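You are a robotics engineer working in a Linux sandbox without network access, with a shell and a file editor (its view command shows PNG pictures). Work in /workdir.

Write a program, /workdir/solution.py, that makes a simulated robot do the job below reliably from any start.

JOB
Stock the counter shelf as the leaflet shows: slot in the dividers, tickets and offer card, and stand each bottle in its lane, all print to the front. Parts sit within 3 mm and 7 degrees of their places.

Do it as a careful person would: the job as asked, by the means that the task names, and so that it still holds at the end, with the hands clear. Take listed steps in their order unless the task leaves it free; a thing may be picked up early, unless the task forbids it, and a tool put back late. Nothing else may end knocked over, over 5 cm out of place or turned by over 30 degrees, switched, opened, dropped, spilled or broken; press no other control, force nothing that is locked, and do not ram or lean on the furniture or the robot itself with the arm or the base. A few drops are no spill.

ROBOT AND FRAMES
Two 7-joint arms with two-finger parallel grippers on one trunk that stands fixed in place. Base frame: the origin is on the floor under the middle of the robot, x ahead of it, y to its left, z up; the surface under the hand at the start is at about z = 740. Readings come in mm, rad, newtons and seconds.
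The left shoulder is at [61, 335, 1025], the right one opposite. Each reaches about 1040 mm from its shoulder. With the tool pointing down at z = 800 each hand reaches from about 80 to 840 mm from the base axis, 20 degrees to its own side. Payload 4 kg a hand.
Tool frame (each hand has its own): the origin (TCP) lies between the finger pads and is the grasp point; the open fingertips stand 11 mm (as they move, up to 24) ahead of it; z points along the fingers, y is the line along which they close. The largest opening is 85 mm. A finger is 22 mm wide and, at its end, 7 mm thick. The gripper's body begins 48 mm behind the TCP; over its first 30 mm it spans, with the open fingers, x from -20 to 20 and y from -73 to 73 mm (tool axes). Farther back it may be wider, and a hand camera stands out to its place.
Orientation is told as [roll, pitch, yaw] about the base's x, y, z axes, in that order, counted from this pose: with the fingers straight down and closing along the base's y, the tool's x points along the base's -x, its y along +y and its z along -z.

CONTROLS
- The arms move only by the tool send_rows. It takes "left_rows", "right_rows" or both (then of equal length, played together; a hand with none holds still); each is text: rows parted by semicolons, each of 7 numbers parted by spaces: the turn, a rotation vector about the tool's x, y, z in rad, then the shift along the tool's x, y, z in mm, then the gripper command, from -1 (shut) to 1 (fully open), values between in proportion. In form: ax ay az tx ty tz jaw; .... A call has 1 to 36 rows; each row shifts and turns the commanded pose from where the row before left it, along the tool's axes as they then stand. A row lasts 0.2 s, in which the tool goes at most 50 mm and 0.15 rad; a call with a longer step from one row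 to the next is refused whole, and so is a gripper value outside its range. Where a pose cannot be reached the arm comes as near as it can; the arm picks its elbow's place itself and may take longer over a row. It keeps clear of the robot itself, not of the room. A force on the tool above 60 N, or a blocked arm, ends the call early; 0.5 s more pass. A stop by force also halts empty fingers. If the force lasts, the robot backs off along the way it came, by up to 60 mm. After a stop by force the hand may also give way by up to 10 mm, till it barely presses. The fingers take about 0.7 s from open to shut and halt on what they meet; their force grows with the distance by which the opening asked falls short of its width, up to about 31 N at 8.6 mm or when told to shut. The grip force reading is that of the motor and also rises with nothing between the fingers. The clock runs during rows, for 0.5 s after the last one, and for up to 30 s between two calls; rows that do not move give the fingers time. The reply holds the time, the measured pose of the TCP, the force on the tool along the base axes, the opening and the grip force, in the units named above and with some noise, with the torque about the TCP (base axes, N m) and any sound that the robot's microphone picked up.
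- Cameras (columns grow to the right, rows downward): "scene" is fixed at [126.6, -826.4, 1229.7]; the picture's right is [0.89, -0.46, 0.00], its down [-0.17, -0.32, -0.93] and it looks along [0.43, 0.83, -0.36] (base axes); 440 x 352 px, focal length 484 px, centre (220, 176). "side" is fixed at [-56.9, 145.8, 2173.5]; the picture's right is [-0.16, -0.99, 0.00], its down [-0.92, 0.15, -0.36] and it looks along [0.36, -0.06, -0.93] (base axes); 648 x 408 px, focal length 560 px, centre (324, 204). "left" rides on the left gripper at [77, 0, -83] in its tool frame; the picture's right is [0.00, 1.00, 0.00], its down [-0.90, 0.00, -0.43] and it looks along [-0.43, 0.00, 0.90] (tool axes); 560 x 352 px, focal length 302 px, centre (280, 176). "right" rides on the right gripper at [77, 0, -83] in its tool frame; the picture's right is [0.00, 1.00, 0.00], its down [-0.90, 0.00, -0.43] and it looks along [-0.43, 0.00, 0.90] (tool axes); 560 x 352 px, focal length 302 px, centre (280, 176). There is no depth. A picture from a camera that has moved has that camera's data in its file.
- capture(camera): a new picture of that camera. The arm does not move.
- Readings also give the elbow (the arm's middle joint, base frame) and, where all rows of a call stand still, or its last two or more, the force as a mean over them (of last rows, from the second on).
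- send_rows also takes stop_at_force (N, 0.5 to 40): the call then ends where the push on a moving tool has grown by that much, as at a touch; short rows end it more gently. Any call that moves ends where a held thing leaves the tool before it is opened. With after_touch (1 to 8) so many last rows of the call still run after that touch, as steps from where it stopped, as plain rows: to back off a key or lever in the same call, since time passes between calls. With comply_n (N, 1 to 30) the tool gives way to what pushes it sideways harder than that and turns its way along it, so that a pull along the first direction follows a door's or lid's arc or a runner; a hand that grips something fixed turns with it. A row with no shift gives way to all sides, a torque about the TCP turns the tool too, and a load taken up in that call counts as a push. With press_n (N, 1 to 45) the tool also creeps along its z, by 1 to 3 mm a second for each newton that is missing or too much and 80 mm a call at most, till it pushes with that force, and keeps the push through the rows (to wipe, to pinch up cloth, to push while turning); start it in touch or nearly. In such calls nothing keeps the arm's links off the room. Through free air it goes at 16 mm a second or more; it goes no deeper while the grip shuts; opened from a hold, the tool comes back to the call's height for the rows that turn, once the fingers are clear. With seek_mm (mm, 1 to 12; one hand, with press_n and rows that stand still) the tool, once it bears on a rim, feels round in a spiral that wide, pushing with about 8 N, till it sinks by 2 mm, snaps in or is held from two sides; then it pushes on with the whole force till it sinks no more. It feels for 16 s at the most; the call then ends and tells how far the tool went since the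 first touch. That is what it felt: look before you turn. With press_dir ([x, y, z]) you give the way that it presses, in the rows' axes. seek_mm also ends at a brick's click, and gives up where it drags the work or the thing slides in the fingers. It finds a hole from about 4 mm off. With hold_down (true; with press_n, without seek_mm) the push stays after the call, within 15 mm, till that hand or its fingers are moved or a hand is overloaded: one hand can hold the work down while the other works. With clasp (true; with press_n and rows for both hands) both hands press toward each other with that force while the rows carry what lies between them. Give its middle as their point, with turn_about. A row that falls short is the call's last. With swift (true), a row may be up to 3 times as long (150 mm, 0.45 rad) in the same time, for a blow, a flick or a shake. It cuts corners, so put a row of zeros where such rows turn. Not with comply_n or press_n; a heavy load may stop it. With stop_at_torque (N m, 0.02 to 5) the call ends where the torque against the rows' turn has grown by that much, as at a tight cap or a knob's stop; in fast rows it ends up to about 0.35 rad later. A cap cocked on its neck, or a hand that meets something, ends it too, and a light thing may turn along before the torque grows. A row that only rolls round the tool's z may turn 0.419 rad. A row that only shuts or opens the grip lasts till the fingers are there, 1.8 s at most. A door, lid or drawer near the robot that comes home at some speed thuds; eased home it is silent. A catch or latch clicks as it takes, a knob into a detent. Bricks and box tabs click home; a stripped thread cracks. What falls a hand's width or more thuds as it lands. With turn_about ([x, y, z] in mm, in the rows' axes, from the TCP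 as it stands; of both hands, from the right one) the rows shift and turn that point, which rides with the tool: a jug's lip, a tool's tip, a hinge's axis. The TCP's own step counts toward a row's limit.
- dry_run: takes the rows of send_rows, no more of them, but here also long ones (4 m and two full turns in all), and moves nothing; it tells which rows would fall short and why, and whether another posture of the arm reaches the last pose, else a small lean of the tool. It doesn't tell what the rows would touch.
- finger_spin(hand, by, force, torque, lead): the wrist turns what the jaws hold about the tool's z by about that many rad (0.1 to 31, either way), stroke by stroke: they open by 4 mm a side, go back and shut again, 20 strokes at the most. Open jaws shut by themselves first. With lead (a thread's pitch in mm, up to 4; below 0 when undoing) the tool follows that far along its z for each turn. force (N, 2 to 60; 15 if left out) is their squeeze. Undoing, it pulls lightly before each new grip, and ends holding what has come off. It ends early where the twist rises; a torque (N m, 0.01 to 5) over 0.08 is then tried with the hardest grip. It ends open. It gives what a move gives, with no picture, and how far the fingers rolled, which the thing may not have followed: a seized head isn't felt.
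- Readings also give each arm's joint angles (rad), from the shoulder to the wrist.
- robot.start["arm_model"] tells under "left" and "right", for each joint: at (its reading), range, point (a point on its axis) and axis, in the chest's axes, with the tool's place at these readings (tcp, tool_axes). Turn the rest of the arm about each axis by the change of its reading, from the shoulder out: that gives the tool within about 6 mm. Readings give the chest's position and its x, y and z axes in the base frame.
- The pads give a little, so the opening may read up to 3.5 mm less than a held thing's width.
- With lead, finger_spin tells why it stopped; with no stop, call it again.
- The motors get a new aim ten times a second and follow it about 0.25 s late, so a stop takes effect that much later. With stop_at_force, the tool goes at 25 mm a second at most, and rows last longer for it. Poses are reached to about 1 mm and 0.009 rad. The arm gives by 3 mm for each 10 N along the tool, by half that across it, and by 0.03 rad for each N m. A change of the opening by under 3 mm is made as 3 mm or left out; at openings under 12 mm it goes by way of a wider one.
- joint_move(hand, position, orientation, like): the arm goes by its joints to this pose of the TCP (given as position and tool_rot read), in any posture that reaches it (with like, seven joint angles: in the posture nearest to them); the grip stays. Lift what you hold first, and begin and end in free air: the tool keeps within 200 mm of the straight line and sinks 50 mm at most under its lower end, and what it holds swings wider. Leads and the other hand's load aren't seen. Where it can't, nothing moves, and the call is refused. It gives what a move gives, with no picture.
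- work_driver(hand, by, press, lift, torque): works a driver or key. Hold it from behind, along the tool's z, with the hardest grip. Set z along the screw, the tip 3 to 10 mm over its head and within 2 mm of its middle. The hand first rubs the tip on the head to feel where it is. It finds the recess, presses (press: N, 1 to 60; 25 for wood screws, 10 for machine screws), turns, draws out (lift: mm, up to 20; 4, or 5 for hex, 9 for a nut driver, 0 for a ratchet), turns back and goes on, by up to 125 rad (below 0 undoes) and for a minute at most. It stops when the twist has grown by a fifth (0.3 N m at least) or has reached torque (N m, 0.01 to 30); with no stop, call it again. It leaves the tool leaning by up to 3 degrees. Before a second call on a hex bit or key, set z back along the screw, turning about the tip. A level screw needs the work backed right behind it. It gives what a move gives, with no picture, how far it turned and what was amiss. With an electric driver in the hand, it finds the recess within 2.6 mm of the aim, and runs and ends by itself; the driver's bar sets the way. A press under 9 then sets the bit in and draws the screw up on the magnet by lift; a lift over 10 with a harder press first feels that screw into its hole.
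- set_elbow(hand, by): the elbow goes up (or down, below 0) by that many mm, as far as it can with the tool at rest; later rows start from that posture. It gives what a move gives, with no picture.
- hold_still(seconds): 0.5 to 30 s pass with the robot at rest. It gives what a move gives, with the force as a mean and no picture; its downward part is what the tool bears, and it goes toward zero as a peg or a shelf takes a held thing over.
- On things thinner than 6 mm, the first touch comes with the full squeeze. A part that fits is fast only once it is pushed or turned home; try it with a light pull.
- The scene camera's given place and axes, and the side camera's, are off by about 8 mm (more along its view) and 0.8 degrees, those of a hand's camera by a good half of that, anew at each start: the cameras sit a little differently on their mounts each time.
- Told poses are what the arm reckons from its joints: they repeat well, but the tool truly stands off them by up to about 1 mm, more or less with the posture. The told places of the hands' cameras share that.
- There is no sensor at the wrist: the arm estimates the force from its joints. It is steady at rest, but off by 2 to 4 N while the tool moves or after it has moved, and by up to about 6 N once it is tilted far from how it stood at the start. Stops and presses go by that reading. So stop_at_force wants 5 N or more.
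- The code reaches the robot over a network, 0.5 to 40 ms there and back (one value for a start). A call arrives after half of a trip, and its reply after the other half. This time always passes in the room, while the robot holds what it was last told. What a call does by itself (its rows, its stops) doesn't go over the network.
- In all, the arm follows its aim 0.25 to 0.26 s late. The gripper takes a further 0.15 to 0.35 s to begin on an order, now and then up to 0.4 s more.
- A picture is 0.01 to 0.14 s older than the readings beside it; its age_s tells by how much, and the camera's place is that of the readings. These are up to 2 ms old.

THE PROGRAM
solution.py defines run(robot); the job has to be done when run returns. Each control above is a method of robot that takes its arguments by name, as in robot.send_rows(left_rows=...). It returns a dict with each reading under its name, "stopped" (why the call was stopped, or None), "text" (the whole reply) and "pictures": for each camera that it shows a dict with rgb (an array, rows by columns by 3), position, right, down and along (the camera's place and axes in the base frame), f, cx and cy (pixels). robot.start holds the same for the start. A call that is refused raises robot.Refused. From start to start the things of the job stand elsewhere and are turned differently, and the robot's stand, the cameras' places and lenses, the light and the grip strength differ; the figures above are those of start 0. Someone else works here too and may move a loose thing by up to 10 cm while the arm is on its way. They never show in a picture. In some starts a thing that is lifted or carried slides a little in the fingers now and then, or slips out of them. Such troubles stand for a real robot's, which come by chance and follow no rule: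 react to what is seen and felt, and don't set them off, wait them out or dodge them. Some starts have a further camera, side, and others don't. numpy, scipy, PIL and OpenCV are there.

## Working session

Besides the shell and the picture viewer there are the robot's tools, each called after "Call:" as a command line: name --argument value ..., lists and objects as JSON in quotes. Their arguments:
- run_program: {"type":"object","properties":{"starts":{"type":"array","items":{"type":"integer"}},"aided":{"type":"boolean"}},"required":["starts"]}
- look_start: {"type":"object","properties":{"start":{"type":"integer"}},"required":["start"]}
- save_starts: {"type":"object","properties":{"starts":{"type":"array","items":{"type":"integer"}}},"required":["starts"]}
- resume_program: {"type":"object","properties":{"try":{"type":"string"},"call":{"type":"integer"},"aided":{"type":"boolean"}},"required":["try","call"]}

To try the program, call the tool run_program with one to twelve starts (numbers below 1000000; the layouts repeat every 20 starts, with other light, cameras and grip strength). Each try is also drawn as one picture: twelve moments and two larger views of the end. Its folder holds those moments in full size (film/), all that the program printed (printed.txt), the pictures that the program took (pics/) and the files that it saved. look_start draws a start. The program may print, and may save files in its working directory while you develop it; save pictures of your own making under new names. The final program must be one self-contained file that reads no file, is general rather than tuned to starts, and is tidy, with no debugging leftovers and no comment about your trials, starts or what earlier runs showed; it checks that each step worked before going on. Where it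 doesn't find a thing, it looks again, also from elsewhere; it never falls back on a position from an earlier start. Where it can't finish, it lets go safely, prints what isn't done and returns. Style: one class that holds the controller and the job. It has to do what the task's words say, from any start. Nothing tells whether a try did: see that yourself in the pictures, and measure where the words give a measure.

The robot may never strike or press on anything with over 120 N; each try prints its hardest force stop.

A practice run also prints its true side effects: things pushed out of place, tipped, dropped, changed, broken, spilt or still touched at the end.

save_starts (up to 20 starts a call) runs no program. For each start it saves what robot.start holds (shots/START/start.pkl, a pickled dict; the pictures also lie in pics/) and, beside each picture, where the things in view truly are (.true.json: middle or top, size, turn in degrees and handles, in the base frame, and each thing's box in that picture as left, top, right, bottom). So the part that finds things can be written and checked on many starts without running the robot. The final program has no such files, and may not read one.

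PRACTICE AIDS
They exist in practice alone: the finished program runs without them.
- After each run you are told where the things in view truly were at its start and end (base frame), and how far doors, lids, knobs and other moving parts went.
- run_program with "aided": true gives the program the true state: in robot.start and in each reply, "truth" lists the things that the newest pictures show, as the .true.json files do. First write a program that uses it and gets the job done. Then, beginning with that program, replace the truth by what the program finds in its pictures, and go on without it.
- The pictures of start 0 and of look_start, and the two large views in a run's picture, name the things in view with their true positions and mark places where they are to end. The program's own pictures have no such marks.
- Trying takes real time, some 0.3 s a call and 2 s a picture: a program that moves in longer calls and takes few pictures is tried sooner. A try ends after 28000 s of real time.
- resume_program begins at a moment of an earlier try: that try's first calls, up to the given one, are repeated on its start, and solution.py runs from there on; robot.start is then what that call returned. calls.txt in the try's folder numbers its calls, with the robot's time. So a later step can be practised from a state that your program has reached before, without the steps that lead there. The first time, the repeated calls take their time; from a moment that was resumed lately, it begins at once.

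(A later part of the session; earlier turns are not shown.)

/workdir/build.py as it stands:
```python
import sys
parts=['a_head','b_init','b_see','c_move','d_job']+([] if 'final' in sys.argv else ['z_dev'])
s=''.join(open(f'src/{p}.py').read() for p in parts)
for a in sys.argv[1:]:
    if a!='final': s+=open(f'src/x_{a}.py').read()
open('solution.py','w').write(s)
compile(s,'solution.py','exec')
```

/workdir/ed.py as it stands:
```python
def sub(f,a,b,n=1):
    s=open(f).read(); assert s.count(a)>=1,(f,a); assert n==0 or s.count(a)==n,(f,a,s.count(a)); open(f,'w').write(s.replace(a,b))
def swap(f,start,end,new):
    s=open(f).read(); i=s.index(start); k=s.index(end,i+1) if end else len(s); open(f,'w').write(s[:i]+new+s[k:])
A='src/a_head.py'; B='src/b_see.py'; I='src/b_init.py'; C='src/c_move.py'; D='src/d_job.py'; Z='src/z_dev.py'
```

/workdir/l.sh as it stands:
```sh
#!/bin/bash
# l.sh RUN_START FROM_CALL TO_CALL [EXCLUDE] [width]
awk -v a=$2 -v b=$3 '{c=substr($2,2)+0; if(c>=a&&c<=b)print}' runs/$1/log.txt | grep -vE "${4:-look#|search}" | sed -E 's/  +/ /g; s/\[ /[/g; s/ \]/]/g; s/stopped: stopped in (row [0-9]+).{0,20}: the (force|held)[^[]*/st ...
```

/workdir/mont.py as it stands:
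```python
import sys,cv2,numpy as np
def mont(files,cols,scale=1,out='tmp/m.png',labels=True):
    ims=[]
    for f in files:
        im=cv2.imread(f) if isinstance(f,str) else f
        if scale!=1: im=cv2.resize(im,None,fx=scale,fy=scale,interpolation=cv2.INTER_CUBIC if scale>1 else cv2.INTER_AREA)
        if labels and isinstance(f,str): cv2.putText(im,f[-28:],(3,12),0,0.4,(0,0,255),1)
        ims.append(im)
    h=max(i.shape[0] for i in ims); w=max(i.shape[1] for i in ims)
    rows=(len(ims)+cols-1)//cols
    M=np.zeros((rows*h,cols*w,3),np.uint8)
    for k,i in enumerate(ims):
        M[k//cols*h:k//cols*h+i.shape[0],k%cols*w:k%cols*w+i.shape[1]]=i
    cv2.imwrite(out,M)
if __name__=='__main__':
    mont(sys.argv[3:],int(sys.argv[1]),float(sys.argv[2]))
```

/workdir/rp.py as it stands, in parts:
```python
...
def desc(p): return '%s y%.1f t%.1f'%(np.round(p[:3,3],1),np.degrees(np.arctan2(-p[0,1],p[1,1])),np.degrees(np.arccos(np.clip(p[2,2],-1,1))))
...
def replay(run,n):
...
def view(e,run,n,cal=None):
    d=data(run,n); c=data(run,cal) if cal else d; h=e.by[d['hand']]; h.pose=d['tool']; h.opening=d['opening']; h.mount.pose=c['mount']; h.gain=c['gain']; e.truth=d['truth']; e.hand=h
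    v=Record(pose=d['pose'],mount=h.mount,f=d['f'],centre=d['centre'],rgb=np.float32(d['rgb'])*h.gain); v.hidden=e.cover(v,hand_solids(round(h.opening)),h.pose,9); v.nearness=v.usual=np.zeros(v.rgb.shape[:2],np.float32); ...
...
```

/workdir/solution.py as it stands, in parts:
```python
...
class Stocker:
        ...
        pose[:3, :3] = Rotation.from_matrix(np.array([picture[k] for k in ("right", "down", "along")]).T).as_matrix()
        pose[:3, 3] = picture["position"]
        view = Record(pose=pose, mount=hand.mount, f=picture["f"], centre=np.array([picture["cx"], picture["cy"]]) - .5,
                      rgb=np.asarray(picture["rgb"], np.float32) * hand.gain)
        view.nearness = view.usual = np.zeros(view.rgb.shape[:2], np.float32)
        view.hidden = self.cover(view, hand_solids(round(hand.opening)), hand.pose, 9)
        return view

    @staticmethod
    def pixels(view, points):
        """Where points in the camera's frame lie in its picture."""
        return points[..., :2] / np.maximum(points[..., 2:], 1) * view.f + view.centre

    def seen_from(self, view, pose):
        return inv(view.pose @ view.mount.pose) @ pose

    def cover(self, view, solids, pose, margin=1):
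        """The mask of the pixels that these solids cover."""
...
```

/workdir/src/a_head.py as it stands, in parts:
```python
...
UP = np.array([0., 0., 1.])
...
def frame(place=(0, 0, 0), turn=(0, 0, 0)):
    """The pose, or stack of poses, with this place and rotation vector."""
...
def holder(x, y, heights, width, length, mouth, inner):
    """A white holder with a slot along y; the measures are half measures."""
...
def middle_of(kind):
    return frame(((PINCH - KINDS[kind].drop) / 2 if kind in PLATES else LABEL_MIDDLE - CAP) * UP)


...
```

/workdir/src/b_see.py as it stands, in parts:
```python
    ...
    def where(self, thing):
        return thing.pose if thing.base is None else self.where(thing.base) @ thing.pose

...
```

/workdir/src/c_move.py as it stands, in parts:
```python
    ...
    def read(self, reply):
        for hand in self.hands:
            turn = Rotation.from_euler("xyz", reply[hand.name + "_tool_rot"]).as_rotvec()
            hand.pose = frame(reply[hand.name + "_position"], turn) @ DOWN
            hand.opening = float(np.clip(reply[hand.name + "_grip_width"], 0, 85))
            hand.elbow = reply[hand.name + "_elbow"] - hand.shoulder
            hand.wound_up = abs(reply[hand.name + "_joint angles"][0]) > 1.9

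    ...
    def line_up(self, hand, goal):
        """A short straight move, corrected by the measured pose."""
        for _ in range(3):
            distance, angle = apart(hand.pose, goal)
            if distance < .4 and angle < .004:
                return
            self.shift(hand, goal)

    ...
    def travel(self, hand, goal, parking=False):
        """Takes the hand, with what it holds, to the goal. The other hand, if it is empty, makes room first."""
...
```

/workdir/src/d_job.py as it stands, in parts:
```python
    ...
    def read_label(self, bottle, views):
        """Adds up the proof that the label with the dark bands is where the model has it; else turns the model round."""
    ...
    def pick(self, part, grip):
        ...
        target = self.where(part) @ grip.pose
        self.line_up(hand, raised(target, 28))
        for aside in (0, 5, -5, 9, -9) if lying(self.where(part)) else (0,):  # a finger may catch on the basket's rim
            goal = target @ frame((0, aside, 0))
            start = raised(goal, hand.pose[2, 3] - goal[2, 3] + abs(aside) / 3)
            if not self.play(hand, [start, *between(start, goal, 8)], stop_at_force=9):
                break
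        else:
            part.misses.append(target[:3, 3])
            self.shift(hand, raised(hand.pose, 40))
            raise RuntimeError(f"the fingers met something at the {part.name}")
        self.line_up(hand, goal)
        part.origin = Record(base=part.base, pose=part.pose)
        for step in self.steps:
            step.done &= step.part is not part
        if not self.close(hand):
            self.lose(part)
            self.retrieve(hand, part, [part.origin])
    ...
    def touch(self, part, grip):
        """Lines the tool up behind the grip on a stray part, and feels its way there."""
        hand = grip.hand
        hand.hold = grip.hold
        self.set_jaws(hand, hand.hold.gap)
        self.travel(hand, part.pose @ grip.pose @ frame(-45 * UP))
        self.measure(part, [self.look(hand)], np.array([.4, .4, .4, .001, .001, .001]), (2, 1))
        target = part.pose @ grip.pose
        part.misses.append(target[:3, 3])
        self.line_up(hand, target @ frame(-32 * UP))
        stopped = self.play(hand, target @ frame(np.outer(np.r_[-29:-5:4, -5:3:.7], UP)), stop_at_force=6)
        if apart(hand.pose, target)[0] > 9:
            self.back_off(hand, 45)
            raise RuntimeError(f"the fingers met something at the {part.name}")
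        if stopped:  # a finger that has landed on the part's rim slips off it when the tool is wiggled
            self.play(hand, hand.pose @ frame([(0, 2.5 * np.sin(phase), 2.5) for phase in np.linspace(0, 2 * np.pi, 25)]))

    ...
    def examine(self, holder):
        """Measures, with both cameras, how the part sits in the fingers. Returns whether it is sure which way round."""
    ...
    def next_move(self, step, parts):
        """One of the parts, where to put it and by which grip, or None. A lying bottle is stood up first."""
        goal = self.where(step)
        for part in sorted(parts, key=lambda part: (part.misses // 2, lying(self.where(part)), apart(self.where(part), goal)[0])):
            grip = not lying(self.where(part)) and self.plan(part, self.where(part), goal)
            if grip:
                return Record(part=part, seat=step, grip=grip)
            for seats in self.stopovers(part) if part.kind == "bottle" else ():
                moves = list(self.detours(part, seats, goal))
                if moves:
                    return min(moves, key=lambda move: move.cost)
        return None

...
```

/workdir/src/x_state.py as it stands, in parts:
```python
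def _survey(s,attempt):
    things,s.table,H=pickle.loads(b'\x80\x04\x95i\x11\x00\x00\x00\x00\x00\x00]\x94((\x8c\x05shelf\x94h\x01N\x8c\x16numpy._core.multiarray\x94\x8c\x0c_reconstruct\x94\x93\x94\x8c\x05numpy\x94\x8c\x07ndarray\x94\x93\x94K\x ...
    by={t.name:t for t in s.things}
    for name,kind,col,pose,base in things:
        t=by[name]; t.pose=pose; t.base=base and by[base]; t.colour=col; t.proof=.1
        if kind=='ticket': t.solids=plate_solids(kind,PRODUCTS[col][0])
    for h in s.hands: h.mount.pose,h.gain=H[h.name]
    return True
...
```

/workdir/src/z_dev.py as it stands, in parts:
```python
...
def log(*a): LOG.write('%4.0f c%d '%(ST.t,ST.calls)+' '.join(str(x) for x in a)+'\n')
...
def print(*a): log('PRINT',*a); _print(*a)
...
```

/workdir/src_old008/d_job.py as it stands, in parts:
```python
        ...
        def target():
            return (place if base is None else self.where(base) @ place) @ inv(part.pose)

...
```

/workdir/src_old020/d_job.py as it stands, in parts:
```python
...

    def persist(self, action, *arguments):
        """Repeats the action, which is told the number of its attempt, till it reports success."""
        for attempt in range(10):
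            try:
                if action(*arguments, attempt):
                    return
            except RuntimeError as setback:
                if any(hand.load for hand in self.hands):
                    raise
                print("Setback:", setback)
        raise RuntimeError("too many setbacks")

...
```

```bash
cd /workdir && cat > /tmp/e.py <<'E'
from ed import *
sub(D,"(part.misses // 2,","(len(part.misses) // 2,")
sub(D,'''        part.misses.append(target[:3, 3])
        self.line_up(hand, target @ frame(-32''','''        self.line_up(hand, target @ frame(-32''')
sub(D,'''        self.travel(hand, part.pose @ grip.pose @ frame(-45 * UP))
''','''        part.misses.append((part.pose @ grip.pose)[:3, 3])
        self.travel(hand, part.pose @ grip.pose @ frame(-45 * UP))
''')
sub(D,"and feels its way there.","and feels its way there. It counts as a miss till the part is held.")
E
PYTHONPATH=. python /tmp/e.py && python build.py drop && export OMP_NUM_THREADS=1 OPENBLAS_NUM_THREADS=1 && python - <<'E'
from rp import *
# label reader and examine on recorded views
for n in (174,175,177,184):
    e,v=replay('033_start76',n); b=e.by['yellow bottle 7']; b.proof=0; print(n,e.read_label(b,[v]),round(b.proof,3))
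import re
L=open('runs/033_start73/log.txt').read(); ns=[int(x) for x in re.findall(r'c24[12]  look#(\d+)',L)]
e,v1=replay('033_start73',ns[1]); holder=e.hand; truth=e.truth; v0=view(e,'033_start73',ns[0]); it=iter([v0,v1])
e.meet=lambda *a:0; e.look=lambda h:next(it); t=time.time(); print(e.examine(holder),desc(e.where(holder.load)@middle_of('divider')),time.time()-t,[(x['centre'],x['tilt']) for x in truth if x['centre'][2]>900])
E
```

```text
174 True 0.007
175 True 0.058
177 True 0.059
184 True 0.054
True [547.5  65.3 961.6] y-108.8 t49.0 4.303314924240112 [([546.0, 66.0, 963.0], 53)]
```

Call:
run_program --starts '[63,73,76,78,79,80,81,82,83,84]' --aided true

```text
start 63: the program ran to its end; ended at 1527 s after 832 calls; force stops 0; side effects: small gel is still touched; picture: runs/036_start63/film.png
truly, at the start (base frame, mm): counter shelf middle [519.0, -35.0, 827.0], turned -77.0 degrees; shelf divider middle [303.0, 84.0, 776.0], turned -86.0 degrees; shelf divider middle [341.0, 87.0, 776.0], turned -86.0 degrees; shelf divider middle [310.0, -18.0, 776.0], turned -86.0 degrees; shelf divider middle [348.0, -15.0, 776.0], turned -86.0 degrees; shelf ticket middle [361.0, -196.0, 768.0], turned -86.0 degrees; shelf ticket middle [317.0, -119.0, 768.0], turned -86.0 degrees; shelf ticket middle [396.0, -154.0, 768.0], turned -86.0 degrees; shelf ticket middle [323.0, -199.0, 768.0], turned -86.0 degrees; shelf ticket middle [355.0, -117.0, 768.0], turned -86.0 degrees; special offer card middle [382.0, 39.0, 787.0], turned -86.0 degrees; small toilet gel bottle middle [386.0, -336.0, 819.0], turned -68.0 degrees; small toilet gel bottle middle [475.0, -429.0, 819.0], turned 112.0 degrees; small floor cleaner bottle middle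 [396.0, -450.0, 819.0], turned 86.0 degrees; small floor cleaner bottle middle [556.0, -329.0, 819.0], turned -123.0 degrees; small dish liquid bottle middle [455.0, -310.0, 819.0], turned -140.0 degrees
truly, at the end (base frame, mm): counter shelf middle [519.0, -35.0, 827.0], turned -77.0 degrees; shelf divider middle [541.0, -134.0, 776.0], turned 13.0 degrees; shelf divider middle [496.0, 65.0, 776.0], turned 13.0 degrees; shelf divider middle [528.0, -68.0, 776.0], turned 13.0 degrees; shelf divider middle [511.0, -2.0, 776.0], turned 13.0 degrees; shelf ticket middle [425.0, 84.0, 768.0], turned -77.0 degrees; shelf ticket middle [440.0, 16.0, 768.0], turned -77.0 degrees; shelf ticket middle [455.0, -50.0, 768.0], turned -76.0 degrees; shelf ticket middle [485.0, -181.0, 768.0], turned -77.0 degrees; shelf ticket middle [470.0, -117.0, 768.0], turned -77.0 degrees; special offer card middle [381.0, 38.0, 787.0], turned -86.0 degrees; small toilet gel bottle middle [509.0, 103.0, 823.0], turned -77.0 degrees; small toilet gel bottle middle [499.0, -37.0, 1103.0], turned -150.0 degrees; small floor cleaner bottle middle [396.0, -450.0, 819.0], turned 86.0 degrees; small floor cleaner bottle middle [525.0, 37.0, 823.0], turned -77.0 degrees; small dish liquid bottle middle [540.0, -31.0, 823.0], turned -77.0 degrees
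Setback: the right hand has lost its part
Setback: dropped
Setback: dropped
Setback: dropped
, in run
    try: s=Dev(Wrap(robot)); s.work(); final(s)
                             ~~~~~~^^
  File "solution.py", line 1551, in work
    self.complete(self.steps[:-1])
    ~~~~~~~~~~~~~^^^^^^^^^^^^^^^^^
  File "solution.py", line 1546, in complete
    self.persist(self.advance, due[0])
    ~~~~~~~~~~~~^^^^^^^^^^^^^^^^^^^^^^
  File "solution.py", line 1509, in persist
    except (RuntimeError, self.robot.Refused) as setback:
                          ^^^^
NameError: name 'self' is not defined

start 73: the program ran to its end; ended at 1897 s after 997 calls; force stops 0; side effects: none; picture: runs/036_start73/film.png
truly, at the start (base frame, mm): counter shelf middle [519.0, -15.0, 827.0], turned -101.0 degrees; shelf divider middle [343.0, 156.0, 776.0], turned -97.0 degrees; shelf divider middle [380.0, 152.0, 776.0], turned -97.0 degrees; shelf divider middle [331.0, 55.0, 776.0], turned -97.0 degrees; shelf divider middle [368.0, 51.0, 776.0], turned -97.0 degrees; shelf ticket middle [347.0, -130.0, 768.0], turned -97.0 degrees; shelf ticket middle [319.0, -46.0, 768.0], turned -97.0 degrees; shelf ticket middle [390.0, -95.0, 768.0], turned -97.0 degrees; shelf ticket middle [310.0, -126.0, 768.0], turned -97.0 degrees; shelf ticket middle [357.0, -51.0, 768.0], turned -97.0 degrees; special offer card middle [412.0, 97.0, 787.0], turned -97.0 degrees; small toilet gel bottle middle [381.0, -271.0, 819.0], turned -72.0 degrees; small toilet gel bottle middle [461.0, -357.0, 819.0], turned -81.0 degrees; small floor cleaner bottle middle [380.0, -382.0, 819.0], turned -29.0 degrees; small floor cleaner bottle middle [551.0, -277.0, 819.0], turned -127.0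 degrees; small dish liquid bottle middle [466.0, -274.0, 819.0], turned 38.0 degrees
truly, at the end (base frame, mm): counter shelf middle [519.0, -15.0, 827.0], turned -101.0 degrees; shelf divider middle [501.0, -116.0, 776.0], turned -11.0 degrees; shelf divider middle [539.0, 85.0, 776.0], turned -11.0 degrees; shelf divider middle [513.0, -49.0, 776.0], turned 169.0 degrees; shelf divider middle [526.0, 18.0, 776.0], turned -11.0 degrees; shelf ticket middle [480.0, 130.0, 768.0], turned -101.0 degrees; shelf ticket middle [467.0, 63.0, 768.0], turned -101.0 degrees; shelf ticket middle [455.0, -3.0, 768.0], turned -101.0 degrees; shelf ticket middle [430.0, -136.0, 768.0], turned -101.0 degrees; shelf ticket middle [442.0, -69.0, 768.0], turned -100.0 degrees; special offer card middle [411.0, 97.0, 787.0], turned -96.0 degrees; small toilet gel bottle middle [565.0, 116.0, 823.0], turned -100.0 degrees; small toilet gel bottle middle [461.0, -357.0, 819.0], turned -81.0 degrees; small floor cleaner bottle middle [380.0, -382.0, 819.0], turned -29.0 degrees; small floor cleaner bottle middle [553.0, 48.0, 823.0], turned -100.0 degrees; small dish liquid bottle middle [539.0, -19.0, 823.0], turned -100.0 degrees
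Setback: the left hand has lost its part
Setback: the right hand has lost its part
Setback: dropped
Setback: the left hand has lost its part
Setback: dropped
Setback: dropped
, in run
    try: s=Dev(Wrap(robot)); s.work(); final(s)
                             ~~~~~~^^
  File "solution.py", line 1551, in work
    self.complete(self.steps[:-1])
    ~~~~~~~~~~~~~^^^^^^^^^^^^^^^^^
  File "solution.py", line 1546, in complete
    self.persist(self.advance, due[0])
    ~~~~~~~~~~~~^^^^^^^^^^^^^^^^^^^^^^
  File "solution.py", line 1509, in persist
    except (RuntimeError, self.robot.Refused) as setback:
                          ^^^^
NameError: name 'self' is not defined

start 76: the program ran to its end; ended at 1213 s after 694 calls; force stops 0; side effects: none; picture: runs/036_start76/film.png
truly, at the start (base frame, mm): counter shelf middle [634.0, 38.0, 827.0], turned -84.0 degrees; shelf divider middle [414.0, 179.0, 776.0], turned -89.0 degrees; shelf divider middle [452.0, 180.0, 776.0], turned -89.0 degrees; shelf divider middle [416.0, 77.0, 776.0], turned -89.0 degrees; shelf divider middle [454.0, 78.0, 776.0], turned -89.0 degrees; shelf ticket middle [458.0, -104.0, 768.0], turned -89.0 degrees; shelf ticket middle [418.0, -25.0, 768.0], turned -89.0 degrees; shelf ticket middle [495.0, -63.0, 768.0], turned -89.0 degrees; shelf ticket middle [420.0, -105.0, 768.0], turned -89.0 degrees; shelf ticket middle [456.0, -24.0, 768.0], turned -89.0 degrees; special offer card middle [491.0, 130.0, 787.0], turned -89.0 degrees; small toilet gel bottle middle [511.0, -220.0, 819.0], turned 99.0 degrees; small toilet gel bottle middle [615.0, -319.0, 819.0], turned 108.0 degrees; small floor cleaner bottle middle [513.0, -329.0, 819.0], turned -13.0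 degrees; small floor cleaner bottle middle [679.0, -227.0, 819.0], turned -123.0 degrees; small dish liquid bottle middle [594.0, -230.0, 819.0], turned 42.0 degrees
truly, at the end (base frame, mm): counter shelf middle [634.0, 38.0, 827.0], turned -84.0 degrees; shelf divider middle [646.0, -64.0, 776.0], turned 6.0 degrees; shelf divider middle [623.0, 139.0, 776.0], turned 6.0 degrees; shelf divider middle [638.0, 4.0, 776.0], turned 6.0 degrees; shelf divider middle [630.0, 71.0, 776.0], turned 7.0 degrees; shelf ticket middle [553.0, 165.0, 768.0], turned -84.0 degrees; shelf ticket middle [561.0, 98.0, 768.0], turned -84.0 degrees; shelf ticket middle [569.0, 31.0, 768.0], turned -84.0 degrees; shelf ticket middle [584.0, -105.0, 768.0], turned -84.0 degrees; shelf ticket middle [576.0, -38.0, 768.0], turned -84.0 degrees; special offer card middle [490.0, 130.0, 787.0], turned -89.0 degrees; small toilet gel bottle middle [640.0, 175.0, 823.0], turned -84.0 degrees; small toilet gel bottle middle [615.0, -319.0, 819.0], turned 108.0 degrees; small floor cleaner bottle middle [513.0, -329.0, 819.0], turned -13.0 degrees; small floor cleaner bottle middle [648.0, 109.0, 823.0], turned -83.0 degrees; small dish liquid bottle middle [654.0, 40.0, 823.0], turned -82.0 degrees
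Setback: dropped
Setback: the left hand has lost its part
Setback: dropped
Setback: the right hand has lost its part
Setback: the left hand has lost its part
, in run
    try: s=Dev(Wrap(robot)); s.work(); final(s)
                             ~~~~~~^^
  File "solution.py", line 1551, in work
    self.complete(self.steps[:-1])
    ~~~~~~~~~~~~~^^^^^^^^^^^^^^^^^
  File "solution.py", line 1546, in complete
    self.persist(self.advance, due[0])
    ~~~~~~~~~~~~^^^^^^^^^^^^^^^^^^^^^^
  File "solution.py", line 1509, in persist
    except (RuntimeError, self.robot.Refused) as setback:
                          ^^^^
NameError: name 'self' is not defined

start 78: the program ran to its end; ended at 525 s after 264 calls; force stops 0; side effects: divider on the floor; picture: runs/036_start78/film.png
truly, at the start (base frame, mm): counter shelf middle [637.0, 32.0, 827.0], turned -88.0 degrees; shelf divider middle [437.0, 139.0, 776.0], turned -87.0 degrees; shelf divider middle [475.0, 141.0, 776.0], turned -87.0 degrees; shelf divider middle [442.0, 37.0, 776.0], turned -87.0 degrees; shelf divider middle [480.0, 39.0, 776.0], turned -87.0 degrees; shelf ticket middle [489.0, -143.0, 768.0], turned -87.0 degrees; shelf ticket middle [447.0, -65.0, 768.0], turned -87.0 degrees; shelf ticket middle [525.0, -101.0, 768.0], turned -87.0 degrees; shelf ticket middle [451.0, -145.0, 768.0], turned -87.0 degrees; shelf ticket middle [485.0, -63.0, 768.0], turned -87.0 degrees; special offer card middle [516.0, 92.0, 787.0], turned -87.0 degrees; small toilet gel bottle middle [535.0, -306.0, 819.0], turned -57.0 degrees; small toilet gel bottle middle [637.0, -369.0, 819.0], turned 120.0 degrees; small floor cleaner bottle middle [554.0, -384.0, 819.0], turned -5.0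 degrees; small floor cleaner bottle middle [705.0, -260.0, 819.0], turned -115.0 degrees; small dish liquid bottle middle [621.0, -275.0, 819.0], turned 50.0 degrees
truly, at the end (base frame, mm): counter shelf middle [637.0, 32.0, 827.0], turned -88.0 degrees; shelf divider middle [437.0, 139.0, 776.0], turned -87.0 degrees; shelf divider middle [633.0, 134.0, 776.0], turned 2.0 degrees; shelf divider middle [312.0, -51.0, 2.0], turned 99.0 degrees; shelf divider middle [635.0, 65.0, 776.0], turned 2.0 degrees; shelf ticket middle [490.0, -143.0, 768.0], turned -87.0 degrees; shelf ticket middle [448.0, -65.0, 768.0], turned -87.0 degrees; shelf ticket middle [525.0, -101.0, 768.0], turned -87.0 degrees; shelf ticket middle [452.0, -145.0, 768.0], turned -87.0 degrees; shelf ticket middle [486.0, -63.0, 768.0], turned -87.0 degrees; special offer card middle [516.0, 92.0, 787.0], turned -87.0 degrees; small toilet gel bottle middle [535.0, -306.0, 819.0], turned -57.0 degrees; small toilet gel bottle middle [637.0, -369.0, 819.0], turned 120.0 degrees; small floor cleaner bottle middle [554.0, -384.0, 819.0], turned -5.0 degrees; small floor cleaner bottle middle [705.0, -260.0, 819.0], turned -115.0 degrees; small dish liquid bottle middle [621.0, -275.0, 819.0], turned 50.0 degrees
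Setback: the left hand has lost its part
Setback: dropped
, in run
    try: s=Dev(Wrap(robot)); s.work(); final(s)
                             ~~~~~~^^
  File "solution.py", line 1551, in work
    self.complete(self.steps[:-1])
    ~~~~~~~~~~~~~^^^^^^^^^^^^^^^^^
  File "solution.py", line 1546, in complete
    self.persist(self.advance, due[0])
    ~~~~~~~~~~~~^^^^^^^^^^^^^^^^^^^^^^
  File "solution.py", line 1509, in persist
    except (RuntimeError, self.robot.Refused) as setback:
                          ^^^^
NameError: name 'self' is not defined

start 79: the program ran to its end; ended at 1253 s after 702 calls; force stops 0; side effects: none; picture: runs/036_start79/film.png
truly, at the start (base frame, mm): counter shelf middle [594.0, 31.0, 827.0], turned -89.0 degrees; shelf divider middle [362.0, 150.0, 776.0], turned -84.0 degrees; shelf divider middle [400.0, 154.0, 776.0], turned -84.0 degrees; shelf divider middle [373.0, 49.0, 776.0], turned -84.0 degrees; shelf divider middle [410.0, 53.0, 776.0], turned -84.0 degrees; shelf ticket middle [430.0, -128.0, 768.0], turned -84.0 degrees; shelf ticket middle [384.0, -53.0, 768.0], turned -84.0 degrees; shelf ticket middle [463.0, -85.0, 768.0], turned -84.0 degrees; shelf ticket middle [392.0, -132.0, 768.0], turned -84.0 degrees; shelf ticket middle [421.0, -49.0, 768.0], turned -84.0 degrees; special offer card middle [443.0, 107.0, 787.0], turned -84.0 degrees; small toilet gel bottle middle [463.0, -256.0, 819.0], turned -69.0 degrees; small toilet gel bottle middle [550.0, -350.0, 819.0], turned 111.0 degrees; small floor cleaner bottle middle [474.0, -334.0, 819.0], turned 151.0 degrees; small floor cleaner bottle middle [642.0, -270.0, 819.0], turned -160.0 degrees; small dish liquid bottle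 middle [537.0, -261.0, 819.0], turned -31.0 degrees
truly, at the end (base frame, mm): counter shelf middle [594.0, 31.0, 827.0], turned -89.0 degrees; shelf divider middle [596.0, -71.0, 776.0], turned 1.0 degrees; shelf divider middle [592.0, 133.0, 776.0], turned 1.0 degrees; shelf divider middle [595.0, -3.0, 776.0], turned 1.0 degrees; shelf divider middle [593.0, 65.0, 776.0], turned 1.0 degrees; shelf ticket middle [526.0, 167.0, 768.0], turned -89.0 degrees; shelf ticket middle [526.0, 99.0, 768.0], turned -89.0 degrees; shelf ticket middle [528.0, 30.0, 768.0], turned -89.0 degrees; shelf ticket middle [530.0, -106.0, 768.0], turned -89.0 degrees; shelf ticket middle [528.0, -38.0, 768.0], turned -89.0 degrees; special offer card middle [443.0, 107.0, 787.0], turned -84.0 degrees; small toilet gel bottle middle [614.0, 168.0, 823.0], turned -89.0 degrees; small toilet gel bottle middle [641.0, -443.0, 757.0], turned 95.0 degrees; small floor cleaner bottle middle [474.0, -334.0, 819.0], turned 151.0 degrees; small floor cleaner bottle middle [614.0, 100.0, 823.0], turned -90.0 degrees; small dish liquid bottle middle [613.0, 31.0, 823.0], turned -87.0 degrees
Setback: dropped
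Setback: dropped
, in run
    try: s=Dev(Wrap(robot)); s.work(); final(s)
                             ~~~~~~^^
  File "solution.py", line 1551, in work
    self.complete(self.steps[:-1])
    ~~~~~~~~~~~~~^^^^^^^^^^^^^^^^^
  File "solution.py", line 1546, in complete
    self.persist(self.advance, due[0])
    ~~~~~~~~~~~~^^^^^^^^^^^^^^^^^^^^^^
  File "solution.py", line 1509, in persist
    except (RuntimeError, self.robot.Refused) as setback:
                          ^^^^
NameError: name 'self' is not defined

start 80: the program ran to its end; ended at 514 s after 266 calls; force stops 0; side effects: none; picture: runs/036_start80/film.png
truly, at the start (base frame, mm): counter shelf middle [577.0, 26.0, 827.0], turned 85.0 degrees; shelf divider middle [340.0, 150.0, 776.0], turned -84.0 degrees; shelf divider middle [377.0, 155.0, 776.0], turned -84.0 degrees; shelf divider middle [351.0, 49.0, 776.0], turned -84.0 degrees; shelf divider middle [388.0, 53.0, 776.0], turned -84.0 degrees; shelf ticket middle [408.0, -128.0, 768.0], turned -84.0 degrees; shelf ticket middle [362.0, -52.0, 768.0], turned -84.0 degrees; shelf ticket middle [441.0, -84.0, 768.0], turned -84.0 degrees; shelf ticket middle [370.0, -132.0, 768.0], turned -84.0 degrees; shelf ticket middle [399.0, -48.0, 768.0], turned -84.0 degrees; special offer card middle [421.0, 108.0, 787.0], turned -84.0 degrees; small toilet gel bottle middle [452.0, -243.0, 819.0], turned -64.0 degrees; small toilet gel bottle middle [547.0, -329.0, 819.0], turned 116.0 degrees; small floor cleaner bottle middle [463.0, -338.0, 819.0], turned -9.0 degrees; small floor cleaner bottle middle [621.0, -224.0, 819.0], turned -119.0 degrees; small dish liquid bottle middle [546.0, -216.0, 819.0], turned -130.0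 degrees
truly, at the end (base frame, mm): counter shelf middle [577.0, 26.0, 827.0], turned 85.0 degrees; shelf divider middle [586.0, 127.0, 776.0], turned 175.0 degrees; shelf divider middle [580.0, 60.0, 776.0], turned 175.0 degrees; shelf divider middle [574.0, -7.0, 776.0], turned 175.0 degrees; shelf divider middle [569.0, -76.0, 776.0], turned 175.0 degrees; shelf ticket middle [631.0, -116.0, 768.0], turned 85.0 degrees; shelf ticket middle [407.0, -172.0, 755.0], turned 178.0 degrees; shelf ticket middle [442.0, -84.0, 768.0], turned -84.0 degrees; shelf ticket middle [370.0, -132.0, 768.0], turned -84.0 degrees; shelf ticket middle [399.0, -48.0, 768.0], turned -84.0 degrees; special offer card middle [421.0, 108.0, 787.0], turned -84.0 degrees; small toilet gel bottle middle [452.0, -243.0, 819.0], turned -64.0 degrees; small toilet gel bottle middle [547.0, -329.0, 819.0], turned 116.0 degrees; small floor cleaner bottle middle [463.0, -338.0, 819.0], turned -9.0 degrees; small floor cleaner bottle middle [621.0, -224.0, 819.0], turned -119.0 degrees; small dish liquid bottle middle [546.0, -216.0, 819.0], turned -130.0 degrees
Setback: dropped
, in run
    try: s=Dev(Wrap(robot)); s.work(); final(s)
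                             ~~~~~~^^
  File "solution.py", line 1551, in work
    self.complete(self.steps[:-1])
    ~~~~~~~~~~~~~^^^^^^^^^^^^^^^^^
  File "solution.py", line 1546, in complete
    self.persist(self.advance, due[0])
    ~~~~~~~~~~~~^^^^^^^^^^^^^^^^^^^^^^
  File "solution.py", line 1509, in persist
    except (RuntimeError, self.robot.Refused) as setback:
                          ^^^^
NameError: name 'self' is not defined

start 81: the program ran to its end; ended at 1833 s after 983 calls; force stops 0; side effects: none; picture: runs/036_start81/film.png
truly, at the start (base frame, mm): counter shelf middle [620.0, 19.0, 827.0], turned -94.0 degrees; shelf divider middle [440.0, 192.0, 776.0], turned -96.0 degrees; shelf divider middle [478.0, 188.0, 776.0], turned -96.0 degrees; shelf divider middle [429.0, 91.0, 776.0], turned -96.0 degrees; shelf divider middle [466.0, 86.0, 776.0], turned -96.0 degrees; shelf ticket middle [447.0, -95.0, 768.0], turned -96.0 degrees; shelf ticket middle [418.0, -11.0, 768.0], turned -96.0 degrees; shelf ticket middle [489.0, -59.0, 768.0], turned -96.0 degrees; shelf ticket middle [409.0, -90.0, 768.0], turned -96.0 degrees; shelf ticket middle [455.0, -15.0, 768.0], turned -96.0 degrees; special offer card middle [510.0, 133.0, 787.0], turned -96.0 degrees; small toilet gel bottle middle [484.0, -230.0, 819.0], turned -73.0 degrees; small toilet gel bottle middle [582.0, -335.0, 819.0], turned -103.0 degrees; small floor cleaner bottle middle [480.0, -326.0, 819.0], turned -18.0 degrees; small floor cleaner bottle middle [665.0, -232.0, 819.0], turned -146.0 degrees; small dish liquid bottle middle [569.0, -234.0, 819.0], turned 37.0 degrees
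truly, at the end (base frame, mm): counter shelf middle [620.0, 19.0, 827.0], turned -94.0 degrees; shelf divider middle [613.0, -83.0, 776.0], turned 176.0 degrees; shelf divider middle [627.0, 121.0, 776.0], turned -3.0 degrees; shelf divider middle [618.0, -15.0, 776.0], turned -4.0 degrees; shelf divider middle [622.0, 53.0, 776.0], turned -4.0 degrees; shelf ticket middle [563.0, 158.0, 768.0], turned -94.0 degrees; shelf ticket middle [559.0, 91.0, 768.0], turned -94.0 degrees; shelf ticket middle [555.0, 23.0, 768.0], turned -94.0 degrees; shelf ticket middle [546.0, -113.0, 768.0], turned -94.0 degrees; shelf ticket middle [550.0, -45.0, 768.0], turned -94.0 degrees; special offer card middle [687.0, 14.0, 940.0], turned -94.0 degrees; small toilet gel bottle middle [649.0, 154.0, 823.0], turned -93.0 degrees; small toilet gel bottle middle [609.0, 156.0, 823.0], turned -93.0 degrees; small floor cleaner bottle middle [604.0, 88.0, 823.0], turned -94.0 degrees; small floor cleaner bottle middle [646.0, 86.0, 823.0], turned -93.0 degrees; small dish liquid bottle middle [641.0, 18.0, 823.0], turned -94.0 degrees
Setback: dropped
Setback: dropped
Setback: dropped

start 82: the program ran to its end; ended at 1511 s after 798 calls; force stops 0; side effects: small gel is still touched; picture: runs/036_start82/film.png
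truly, at the start (base frame, mm): counter shelf middle [596.0, 27.0, 827.0], turned -85.0 degrees; shelf divider middle [381.0, 161.0, 776.0], turned -88.0 degrees; shelf divider middle [419.0, 162.0, 776.0], turned -88.0 degrees; shelf divider middle [384.0, 59.0, 776.0], turned -88.0 degrees; shelf divider middle [422.0, 60.0, 776.0], turned -88.0 degrees; shelf ticket middle [427.0, -122.0, 768.0], turned -88.0 degrees; shelf ticket middle [387.0, -43.0, 768.0], turned -88.0 degrees; shelf ticket middle [464.0, -81.0, 768.0], turned -88.0 degrees; shelf ticket middle [389.0, -123.0, 768.0], turned -88.0 degrees; shelf ticket middle [425.0, -42.0, 768.0], turned -88.0 degrees; special offer card middle [458.0, 112.0, 787.0], turned -88.0 degrees; small toilet gel bottle middle [449.0, -236.0, 819.0], turned -24.0 degrees; small toilet gel bottle middle [551.0, -337.0, 819.0], turned 111.0 degrees; small floor cleaner bottle middle [466.0, -338.0, 819.0], turned -14.0 degrees; small floor cleaner bottle middle [634.0, -240.0, 819.0], turned -124.0 degrees; small dish liquid bottle middle [549.0, -241.0, 819.0], turned 41.0 degrees
truly, at the end (base frame, mm): counter shelf middle [596.0, 27.0, 827.0], turned -85.0 degrees; shelf divider middle [604.0, -74.0, 776.0], turned 5.0 degrees; shelf divider middle [587.0, 129.0, 776.0], turned 5.0 degrees; shelf divider middle [599.0, -7.0, 776.0], turned 5.0 degrees; shelf divider middle [592.0, 61.0, 776.0], turned 5.0 degrees; shelf ticket middle [518.0, 156.0, 768.0], turned -85.0 degrees; shelf ticket middle [525.0, 90.0, 768.0], turned -85.0 degrees; shelf ticket middle [530.0, 21.0, 768.0], turned -84.0 degrees; shelf ticket middle [542.0, -114.0, 768.0], turned -85.0 degrees; shelf ticket middle [536.0, -46.0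, 768.0], turned -85.0 degrees; special offer card middle [458.0, 112.0, 787.0], turned -88.0 degrees; small toilet gel bottle middle [604.0, 165.0, 823.0], turned -85.0 degrees; small toilet gel bottle middle [431.0, 16.0, 1119.0], turned -144.0 degrees; small floor cleaner bottle middle [466.0, -338.0, 819.0], turned -14.0 degrees; small floor cleaner bottle middle [611.0, 96.0, 823.0], turned -85.0 degrees; small dish liquid bottle middle [616.0, 30.0, 823.0], turned -85.0 degrees
Setback: dropped
Setback: dropped
, in run
    try: s=Dev(Wrap(robot)); s.work(); final(s)
                             ~~~~~~^^
  File "solution.py", line 1551, in work
    self.complete(self.steps[:-1])
    ~~~~~~~~~~~~~^^^^^^^^^^^^^^^^^
  File "solution.py", line 1546, in complete
    self.persist(self.advance, due[0])
    ~~~~~~~~~~~~^^^^^^^^^^^^^^^^^^^^^^
  File "solution.py", line 1509, in persist
    except (RuntimeError, self.robot.Refused) as setback:
                          ^^^^
NameError: name 'self' is not defined

start 83: the program ran to its end; ended at 1502 s after 844 calls; force stops 0; side effects: none; picture: runs/036_start83/film.png
truly, at the start (base frame, mm): counter shelf middle [519.0, -35.0, 827.0], turned -77.0 degrees; shelf divider middle [303.0, 84.0, 776.0], turned -86.0 degrees; shelf divider middle [341.0, 87.0, 776.0], turned -86.0 degrees; shelf divider middle [310.0, -18.0, 776.0], turned -86.0 degrees; shelf divider middle [348.0, -15.0, 776.0], turned -86.0 degrees; shelf ticket middle [361.0, -196.0, 768.0], turned -86.0 degrees; shelf ticket middle [317.0, -119.0, 768.0], turned -86.0 degrees; shelf ticket middle [396.0, -154.0, 768.0], turned -86.0 degrees; shelf ticket middle [323.0, -199.0, 768.0], turned -86.0 degrees; shelf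 ticket middle [355.0, -117.0, 768.0], turned -86.0 degrees; special offer card middle [382.0, 39.0, 787.0], turned -86.0 degrees; small toilet gel bottle middle [386.0, -336.0, 819.0], turned -68.0 degrees; small toilet gel bottle middle [475.0, -428.0, 819.0], turned 112.0 degrees; small floor cleaner bottle middle [396.0, -450.0, 819.0], turned 86.0 degrees; small floor cleaner bottle middle [556.0, -329.0, 819.0], turned -123.0 degrees; small dish liquid bottle middle [455.0, -310.0, 819.0], turned -140.0 degrees
truly, at the end (base frame, mm): counter shelf middle [519.0, -35.0, 827.0], turned -77.0 degrees; shelf divider middle [541.0, -134.0, 776.0], turned 13.0 degrees; shelf divider middle [497.0, 65.0, 776.0], turned 13.0 degrees; shelf divider middle [527.0, -67.0, 776.0], turned 13.0 degrees; shelf divider middle [511.0, -1.0, 776.0], turned 13.0 degrees; shelf ticket middle [425.0, 83.0, 768.0], turned -77.0 degrees; shelf ticket middle [440.0, 17.0, 768.0], turned -77.0 degrees; shelf ticket middle [455.0, -49.0, 768.0], turned -77.0 degrees; shelf ticket middle [485.0, -181.0, 768.0], turned -77.0 degrees; shelf ticket middle [470.0, -115.0, 768.0], turned -77.0 degrees; special offer card middle [381.0, 39.0, 787.0], turned -86.0 degrees; small toilet gel bottle middle [510.0, 101.0, 823.0], turned -75.0 degrees; small toilet gel bottle middle [537.0, -360.0, 761.0], turned 141.0 degrees; small floor cleaner bottle middle [396.0, -450.0, 819.0], turned 86.0 degrees; small floor cleaner bottle middle [525.0, 35.0, 823.0], turned -81.0 degrees; small dish liquid bottle middle [539.0, -30.0, 823.0], turned -77.0 degrees
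Setback: the right hand has lost its part
Setback: dropped
Setback: dropped
Setback: the right hand has lost its part
Setback: dropped
, in run
    try: s=Dev(Wrap(robot)); s.work(); final(s)
                             ~~~~~~^^
  File "solution.py", line 1551, in work
    self.complete(self.steps[:-1])
    ~~~~~~~~~~~~~^^^^^^^^^^^^^^^^^
  File "solution.py", line 1546, in complete
    self.persist(self.advance, due[0])
    ~~~~~~~~~~~~^^^^^^^^^^^^^^^^^^^^^^
  File "solution.py", line 1509, in persist
    except (RuntimeError, self.robot.Refused) as setback:
                          ^^^^
NameError: name 'self' is not defined

start 84: the program ran to its end; ended at 502 s after 252 calls; force stops 0; side effects: divider is still touched; picture: runs/036_start84/film.png
truly, at the start (base frame, mm): counter shelf middle [528.0, 38.0, 827.0], turned -94.0 degrees; shelf divider middle [351.0, 160.0, 776.0], turned -100.0 degrees; shelf divider middle [389.0, 154.0, 776.0], turned -100.0 degrees; shelf divider middle [334.0, 60.0, 776.0], turned -100.0 degrees; shelf divider middle [371.0, 53.0, 776.0], turned -100.0 degrees; shelf ticket middle [340.0, -126.0, 768.0], turned -100.0 degrees; shelf ticket middle [316.0, -41.0, 768.0], turned -100.0 degrees; shelf ticket middle [384.0, -93.0, 768.0], turned -100.0 degrees; shelf ticket middle [302.0, -119.0, 768.0], turned -100.0 degrees; shelf ticket middle [353.0, -47.0, 768.0], turned -100.0 degrees; special offer card middle [417.0, 97.0, 787.0], turned -100.0 degrees; small toilet gel bottle middle [367.0, -259.0, 819.0], turned -72.0 degrees; small toilet gel bottle middle [448.0, -357.0, 819.0], turned 108.0 degrees; small floor cleaner bottle middle [363.0, -355.0, 819.0], turned -17.0 degrees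; small floor cleaner bottle middle [536.0, -264.0, 819.0], turned -127.0 degrees; small dish liquid bottle middle [451.0, -261.0, 819.0], turned 38.0 degrees
truly, at the end (base frame, mm): counter shelf middle [528.0, 38.0, 827.0], turned -94.0 degrees; shelf divider middle [70.0, -236.0, 902.0], turned -113.0 degrees; shelf divider middle [536.0, 140.0, 776.0], turned -4.0 degrees; shelf divider middle [525.0, 4.0, 776.0], turned -4.0 degrees; shelf divider middle [531.0, 72.0, 776.0], turned -4.0 degrees; shelf ticket middle [340.0, -126.0, 768.0], turned -100.0 degrees; shelf ticket middle [316.0, -41.0, 768.0], turned -100.0 degrees; shelf ticket middle [384.0, -93.0, 768.0], turned -100.0 degrees; shelf ticket middle [302.0, -119.0, 768.0], turned -100.0 degrees; shelf ticket middle [353.0, -47.0, 768.0], turned -100.0 degrees; special offer card middle [417.0, 97.0, 787.0], turned -100.0 degrees; small toilet gel bottle middle [367.0, -259.0, 819.0], turned -72.0 degrees; small toilet gel bottle middle [448.0, -357.0, 819.0], turned 108.0 degrees; small floor cleaner bottle middle [363.0, -355.0, 819.0], turned -17.0 degrees; small floor cleaner bottle middle [536.0, -264.0, 819.0], turned -127.0 degrees; small dish liquid bottle middle [451.0, -261.0, 819.0], turned 38.0 degrees
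Setback: dropped
, in run
    try: s=Dev(Wrap(robot)); s.work(); final(s)
                             ~~~~~~^^
  File "solution.py", line 1551, in work
    self.complete(self.steps[:-1])
    ~~~~~~~~~~~~~^^^^^^^^^^^^^^^^^
  File "solution.py", line 1546, in complete
    self.persist(self.advance, due[0])
    ~~~~~~~~~~~~^^^^^^^^^^^^^^^^^^^^^^
  File "solution.py", line 1509, in persist
    except (RuntimeError, self.robot.Refused) as setback:
                          ^^^^
NameError: name 'self' is not defined
```

```bash
cd /workdir && cat > /tmp/e.py <<'E'
from ed import *
sub(D,'''    @staticmethod
    def persist(action, *arguments):''','''    def persist(self, action, *arguments):''')
E
PYTHONPATH=. python /tmp/e.py; cat >> build.py <<'E'
import dis,builtins
def codes(c):
    yield c
    for k in c.co_consts:
        if hasattr(k,'co_code'): yield from codes(k)
top=compile(s,'solution.py','exec'); ins=[(c,i) for c in codes(top) for i in dis.get_instructions(c)]
known={i.argval for c,i in ins if i.opname in('STORE_NAME','STORE_GLOBAL') and c is top}|set(dir(builtins))
for c,i in ins:
    if i.opname=='LOAD_GLOBAL' and i.argval not in known: print('UNDEFINED',i.argval,c.co_name)
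E
python build.py drop; for s in 63 73 76 78 79 80 82 83 84; do echo "== $s"; f=runs/036_start$s/log.txt; sed '/Traceback/,$d' $f | grep -E "DROP|LOCATE|TOUCH|TAKEN|EXAM|HANDED|PICK|REFUSED|DRY|lost" | tail -6 | sed -E 's/  +/ /g; s/\[ /[/g; s/row [0-9, ]+\(/(/; s/ grip .*//' | cut -c1-135; grep -m1 -E "^(Runtime|Timeout|[A-Za-z]+)Error" $f; done
```

```text
== 63
1369 c750 EXAMINE left 25.1 True [-1.1 0.3 1.3] [-0.1 0.6 -1.8] T? #99
1416 c772 PICK blue bottle 0 blue right 0.05 [476.7 -429.7 881.9] y-157.4 t0.1
1441 c789 DROP blue bottle 0 3 [478.7 -427.3 990.7] y-157.1 t168.7
1487 c815 LOCATE blue bottle 0 blue [529.2 -388.7 769.3] y-142.1 t82.2 slope 8 Terr [0.9 -0.6 1.3] -0 tt82 #111
1512 c824 TOUCH right gap 31 tilt 18 at [-0.1 0.4 3.4] F [1.3, 1.1, 0.1] Terr [0.6 0.1 1. ] -0 tt82
1514 c826 TAKEN (25.7, 33.0) 25.7 True
RuntimeError: the left hand finds no way
== 73
1624 c861 PICK red bottle 3 red right 0.28 [392.7 269.6 760.7] y-90.8 t90.0
1689 c890 PICK red bottle 3 red left 0.50 [393.6 329.3 882.8] y40.0 t0.0
1754 c921 PICK red bottle 9 red left 0.29 [475.2 395.9 760.7] y89.6 t90.0
1815 c948 PICK red bottle 9 red left 0.51 [474.7 336.1 882.8] y-100.0 t0.0
1831 c961 DROP red bottle 9 5 [475.2 337.4 1042.9] y65.0 t168.9
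1874 c987 LOCATE red bottle 9 red [550.9 387.1 761.5] y-170.6 t90.1 slope 2 T? #139
RuntimeError: the fingers met something at the red bottle 9
== 76
1028 c588 PICK yellow bottle 2 yellow right 0.15 [594.5 -229.5 882.1] y131.3 t0.0
1044 c601 PRINT Setback: the right hand has lost its part
1054 c609 PICK yellow bottle 2 yellow right 0.04 [594.4 -230.3 881.1] y129.4 t0.0
1109 c639 PICK red bottle 3 red left 0.26 [435.4 306.1 761.4] y-92.2 t90.0
1136 c657 PRINT Setback: the left hand has lost its part
1184 c684 LOCATE red bottle 3 red [425.4 408.2 762.1] y87.8 t91.0 slope 2 T? #94
RuntimeError: the fingers met something at the red bottle 3
== 78
 263 c136 PRINT Setback: the left hand has lost its part
 279 c142 PICK divider 2 None left 0.00 [442.6 36.7 794.1] y2.9 t0.1
 307 c157 DROP divider 2 12 [445.9 38.9 977.1] y-92.7 t168.7
 500 c252 LOCATE divider 2 None [613.1 -141.1 762.7] y-87.9 t177.9 slope 88 T? #54
 521 c261 TOUCH right gap 15 tilt 15 at [0.4 -0.6 2.9] F [-0.9, 0.6, 0.1] T?
 525 c264 TAKEN (4.8, 38.2) 14.8 False
RuntimeError: the fingers missed the divider 2
== 79
1070 c595 PICK red bottle 9 red left 0.54 [464.8 344.3 883.7] y-100.0 t0.0
1088 c609 DROP red bottle 9 12 [474.4 315.8 1082.8] y88.9 t157.6
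1097 c616 PICK red bottle 9 red left 0.05 [477.5 305.7 883.5] y-90.4 t0.0
1165 c652 PICK blue bottle 5 blue right 0.08 [549.5 -349.4 881.7] y-158.4 t0.0
1180 c665 DROP blue bottle 5 10 [552.4 -338.6 1082.7] y68.1 t157.6
1230 c692 LOCATE blue bottle 5 blue [626.3 -444.2 757. ] y-175.0 t90.5 slope 1 Terr [0.3 0.1 -0.1] 0 tt90 #91
RuntimeError: the fingers met something at the blue bottle 5
== 80
 356 c193 PICK ticket 0 green right 0.00 [361.4 -51.9 777.7] y6.2 t0.0
 374 c207 DROP ticket 0 5 [361.2 -48.2 945. ] y-84.2 t168.9
 431 c238 LOCATE ticket 0 green [316.4 -47.1 741. ] y20.8 t89.3 slope 1 Terr [-0.8 0.9 0. ] -0 tt90 #40
 463 c250 TOUCH left gap 64.5 tilt 0 at [-0.5 -0.2 2.9] F [1.1, 0.3, 2.5] Terr [-0.6 0.1 0.7] -0 tt90
 466 c252 TAKEN (56.1, 18.7) 56.1 True
 490 c260 EXAMINE left 56.1 False [0.5 -0.1 -0.2] [-0.1 -0.1 -0.4] Terr [0.1 0.2 -0.2] 0 tt117 #43
RuntimeError: the left hand has lost its part
== 82
1356 c736 TOUCH right gap 31 tilt 18 at [0.1 -0. 2.6] F [-1.5, 0.2, 1.4] Terr [0. 0.7 -0.1] 0 tt82
1359 c738 TAKEN (25.2, 29.6) 25.2 True
1384 c747 EXAMINE right 25.2 True [2. -0.4 -0.3] [-0.1 -1.3 2. ] Terr [0.2 -1.9 0.5] 1 tt8 #98
1430 c763 HANDED left 53.0 [-8.8 0. -65.2] y180.0 t45.0
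1452 c774 EXAMINE left 53.0 True [-1.5 -0.2 -1.6] [0.3 1.7 -0.6] Terr [0.1 0.6 -0.6] 0 tt9 #100
1498 c790 HANDED right 25.5 [11.7 0. 15.7] y-0.0 t45.0
RuntimeError: the left hand finds no way
== 83
1228 c700 PICK red bottle 9 red left 0.34 [555. 271.3 882.8] y-100.0 t0.0
1278 c730 PICK red bottle 8 red left 0.40 [388.1 330.8 761.1] y93.3 t90.0
1342 c759 PICK red bottle 8 red left 0.63 [391.5 271.1 883.2] y-100.0 t0.0
1406 c792 PICK blue bottle 0 blue right 0.05 [475. -430.4 882.3] y-157.5 t0.0
1430 c808 DROP blue bottle 0 5 [478.7 -426.9 1042.6] y-157.3 t168.7
1476 c834 LOCATE blue bottle 0 blue [527. -372.6 761.6] y-128.8 t90.2 slope 1 Terr [-0.6 -0.9 0.5] 0 tt90 #107
RuntimeError: the fingers met something at the blue bottle 0
== 84
 274 c149 DROP divider 0 12 [374.7 128.7 975.3] y-86.5 t179.9
 397 c209 LOCATE divider 0 None [366.5 232.5 791.3] y-175.5 t32.5 slope 88 Terr [0.5 0.5 0.3] -0 tt148 #41
 421 c218 TOUCH left gap 15 tilt 3 at [0.8 0.1 2.9] F [-0.8, -0.3, 0.5] Terr [0.2 0.5 0.4] -1 tt148
 424 c220 TAKEN (2.7, 36.8) 2.7 True
 439 c227 EXAMINE left 2.7 True [0.1 2.3 -1.8] [0.1 -0.1 -0. ] Terr [1.4 -1.3 -3.1] -0 tt127 #44
 477 c242 HANDED right 2.7 [-0. 48.2 14.1] y90.0 t45.0
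RuntimeError: the right hand fell short by 477 mm
```

```bash
cd /workdir && ./l.sh 036_start84 220 260 "search|fit" 200; tail -14 runs/036_start84/calls.txt | tr '\n' ';'; cat > solution.py <<'E'
def run(robot):
    s=robot.start
    for h in ('left','right'): print(s[h+'_position'],s[h+'_tool_rot'],s[h+'_joint angles'],s[h+'_elbow'])
    print(s['text'][:600])
E
```

```text
c220 TAKEN (2.7, 36.8) 2.7 True
c226 look#43 right [453.1 -153.1 1049.2] y106.1 t67.3 w 85.0 q [-0.5 0.5 -0.2 2. -1.1 1.3 0.] model -0.0 s0.00
c227 look#44 left [440.2 8. 1058.3] y10.3 t30.7 w 2.7 q [0.1 0.2 -0.7 1.8 0.1 0.7 2.1] model -1.9 s0.22
c227 EXAMINE left 2.7 True [0.1 2.3 -1.8] [0.1 -0.1 -0.] Terr [1.4 -1.3 -3.1] -0 tt127 #44
c242 HANDED right 2.7 [-0. 48.2 14.1] y90.0 t45.0
c252 Traceback (most recent call last):
c252 END real 1334
239 470.8 s send_rows;240 472.1 s send_rows;241 473.2 s send_rows;242 477.1 s send_rows;243 477.2 s dry_run;244 481.3 s send_rows;245 482.1 s joint_move;246 482.4 s dry_run;247 487.3 s send_rows;248 488.1 s joint_move;249 488.1 s dry_run;250 495.9 s send_rows;251 499.3 s send_rows;252 501.8 s send_rows;
```

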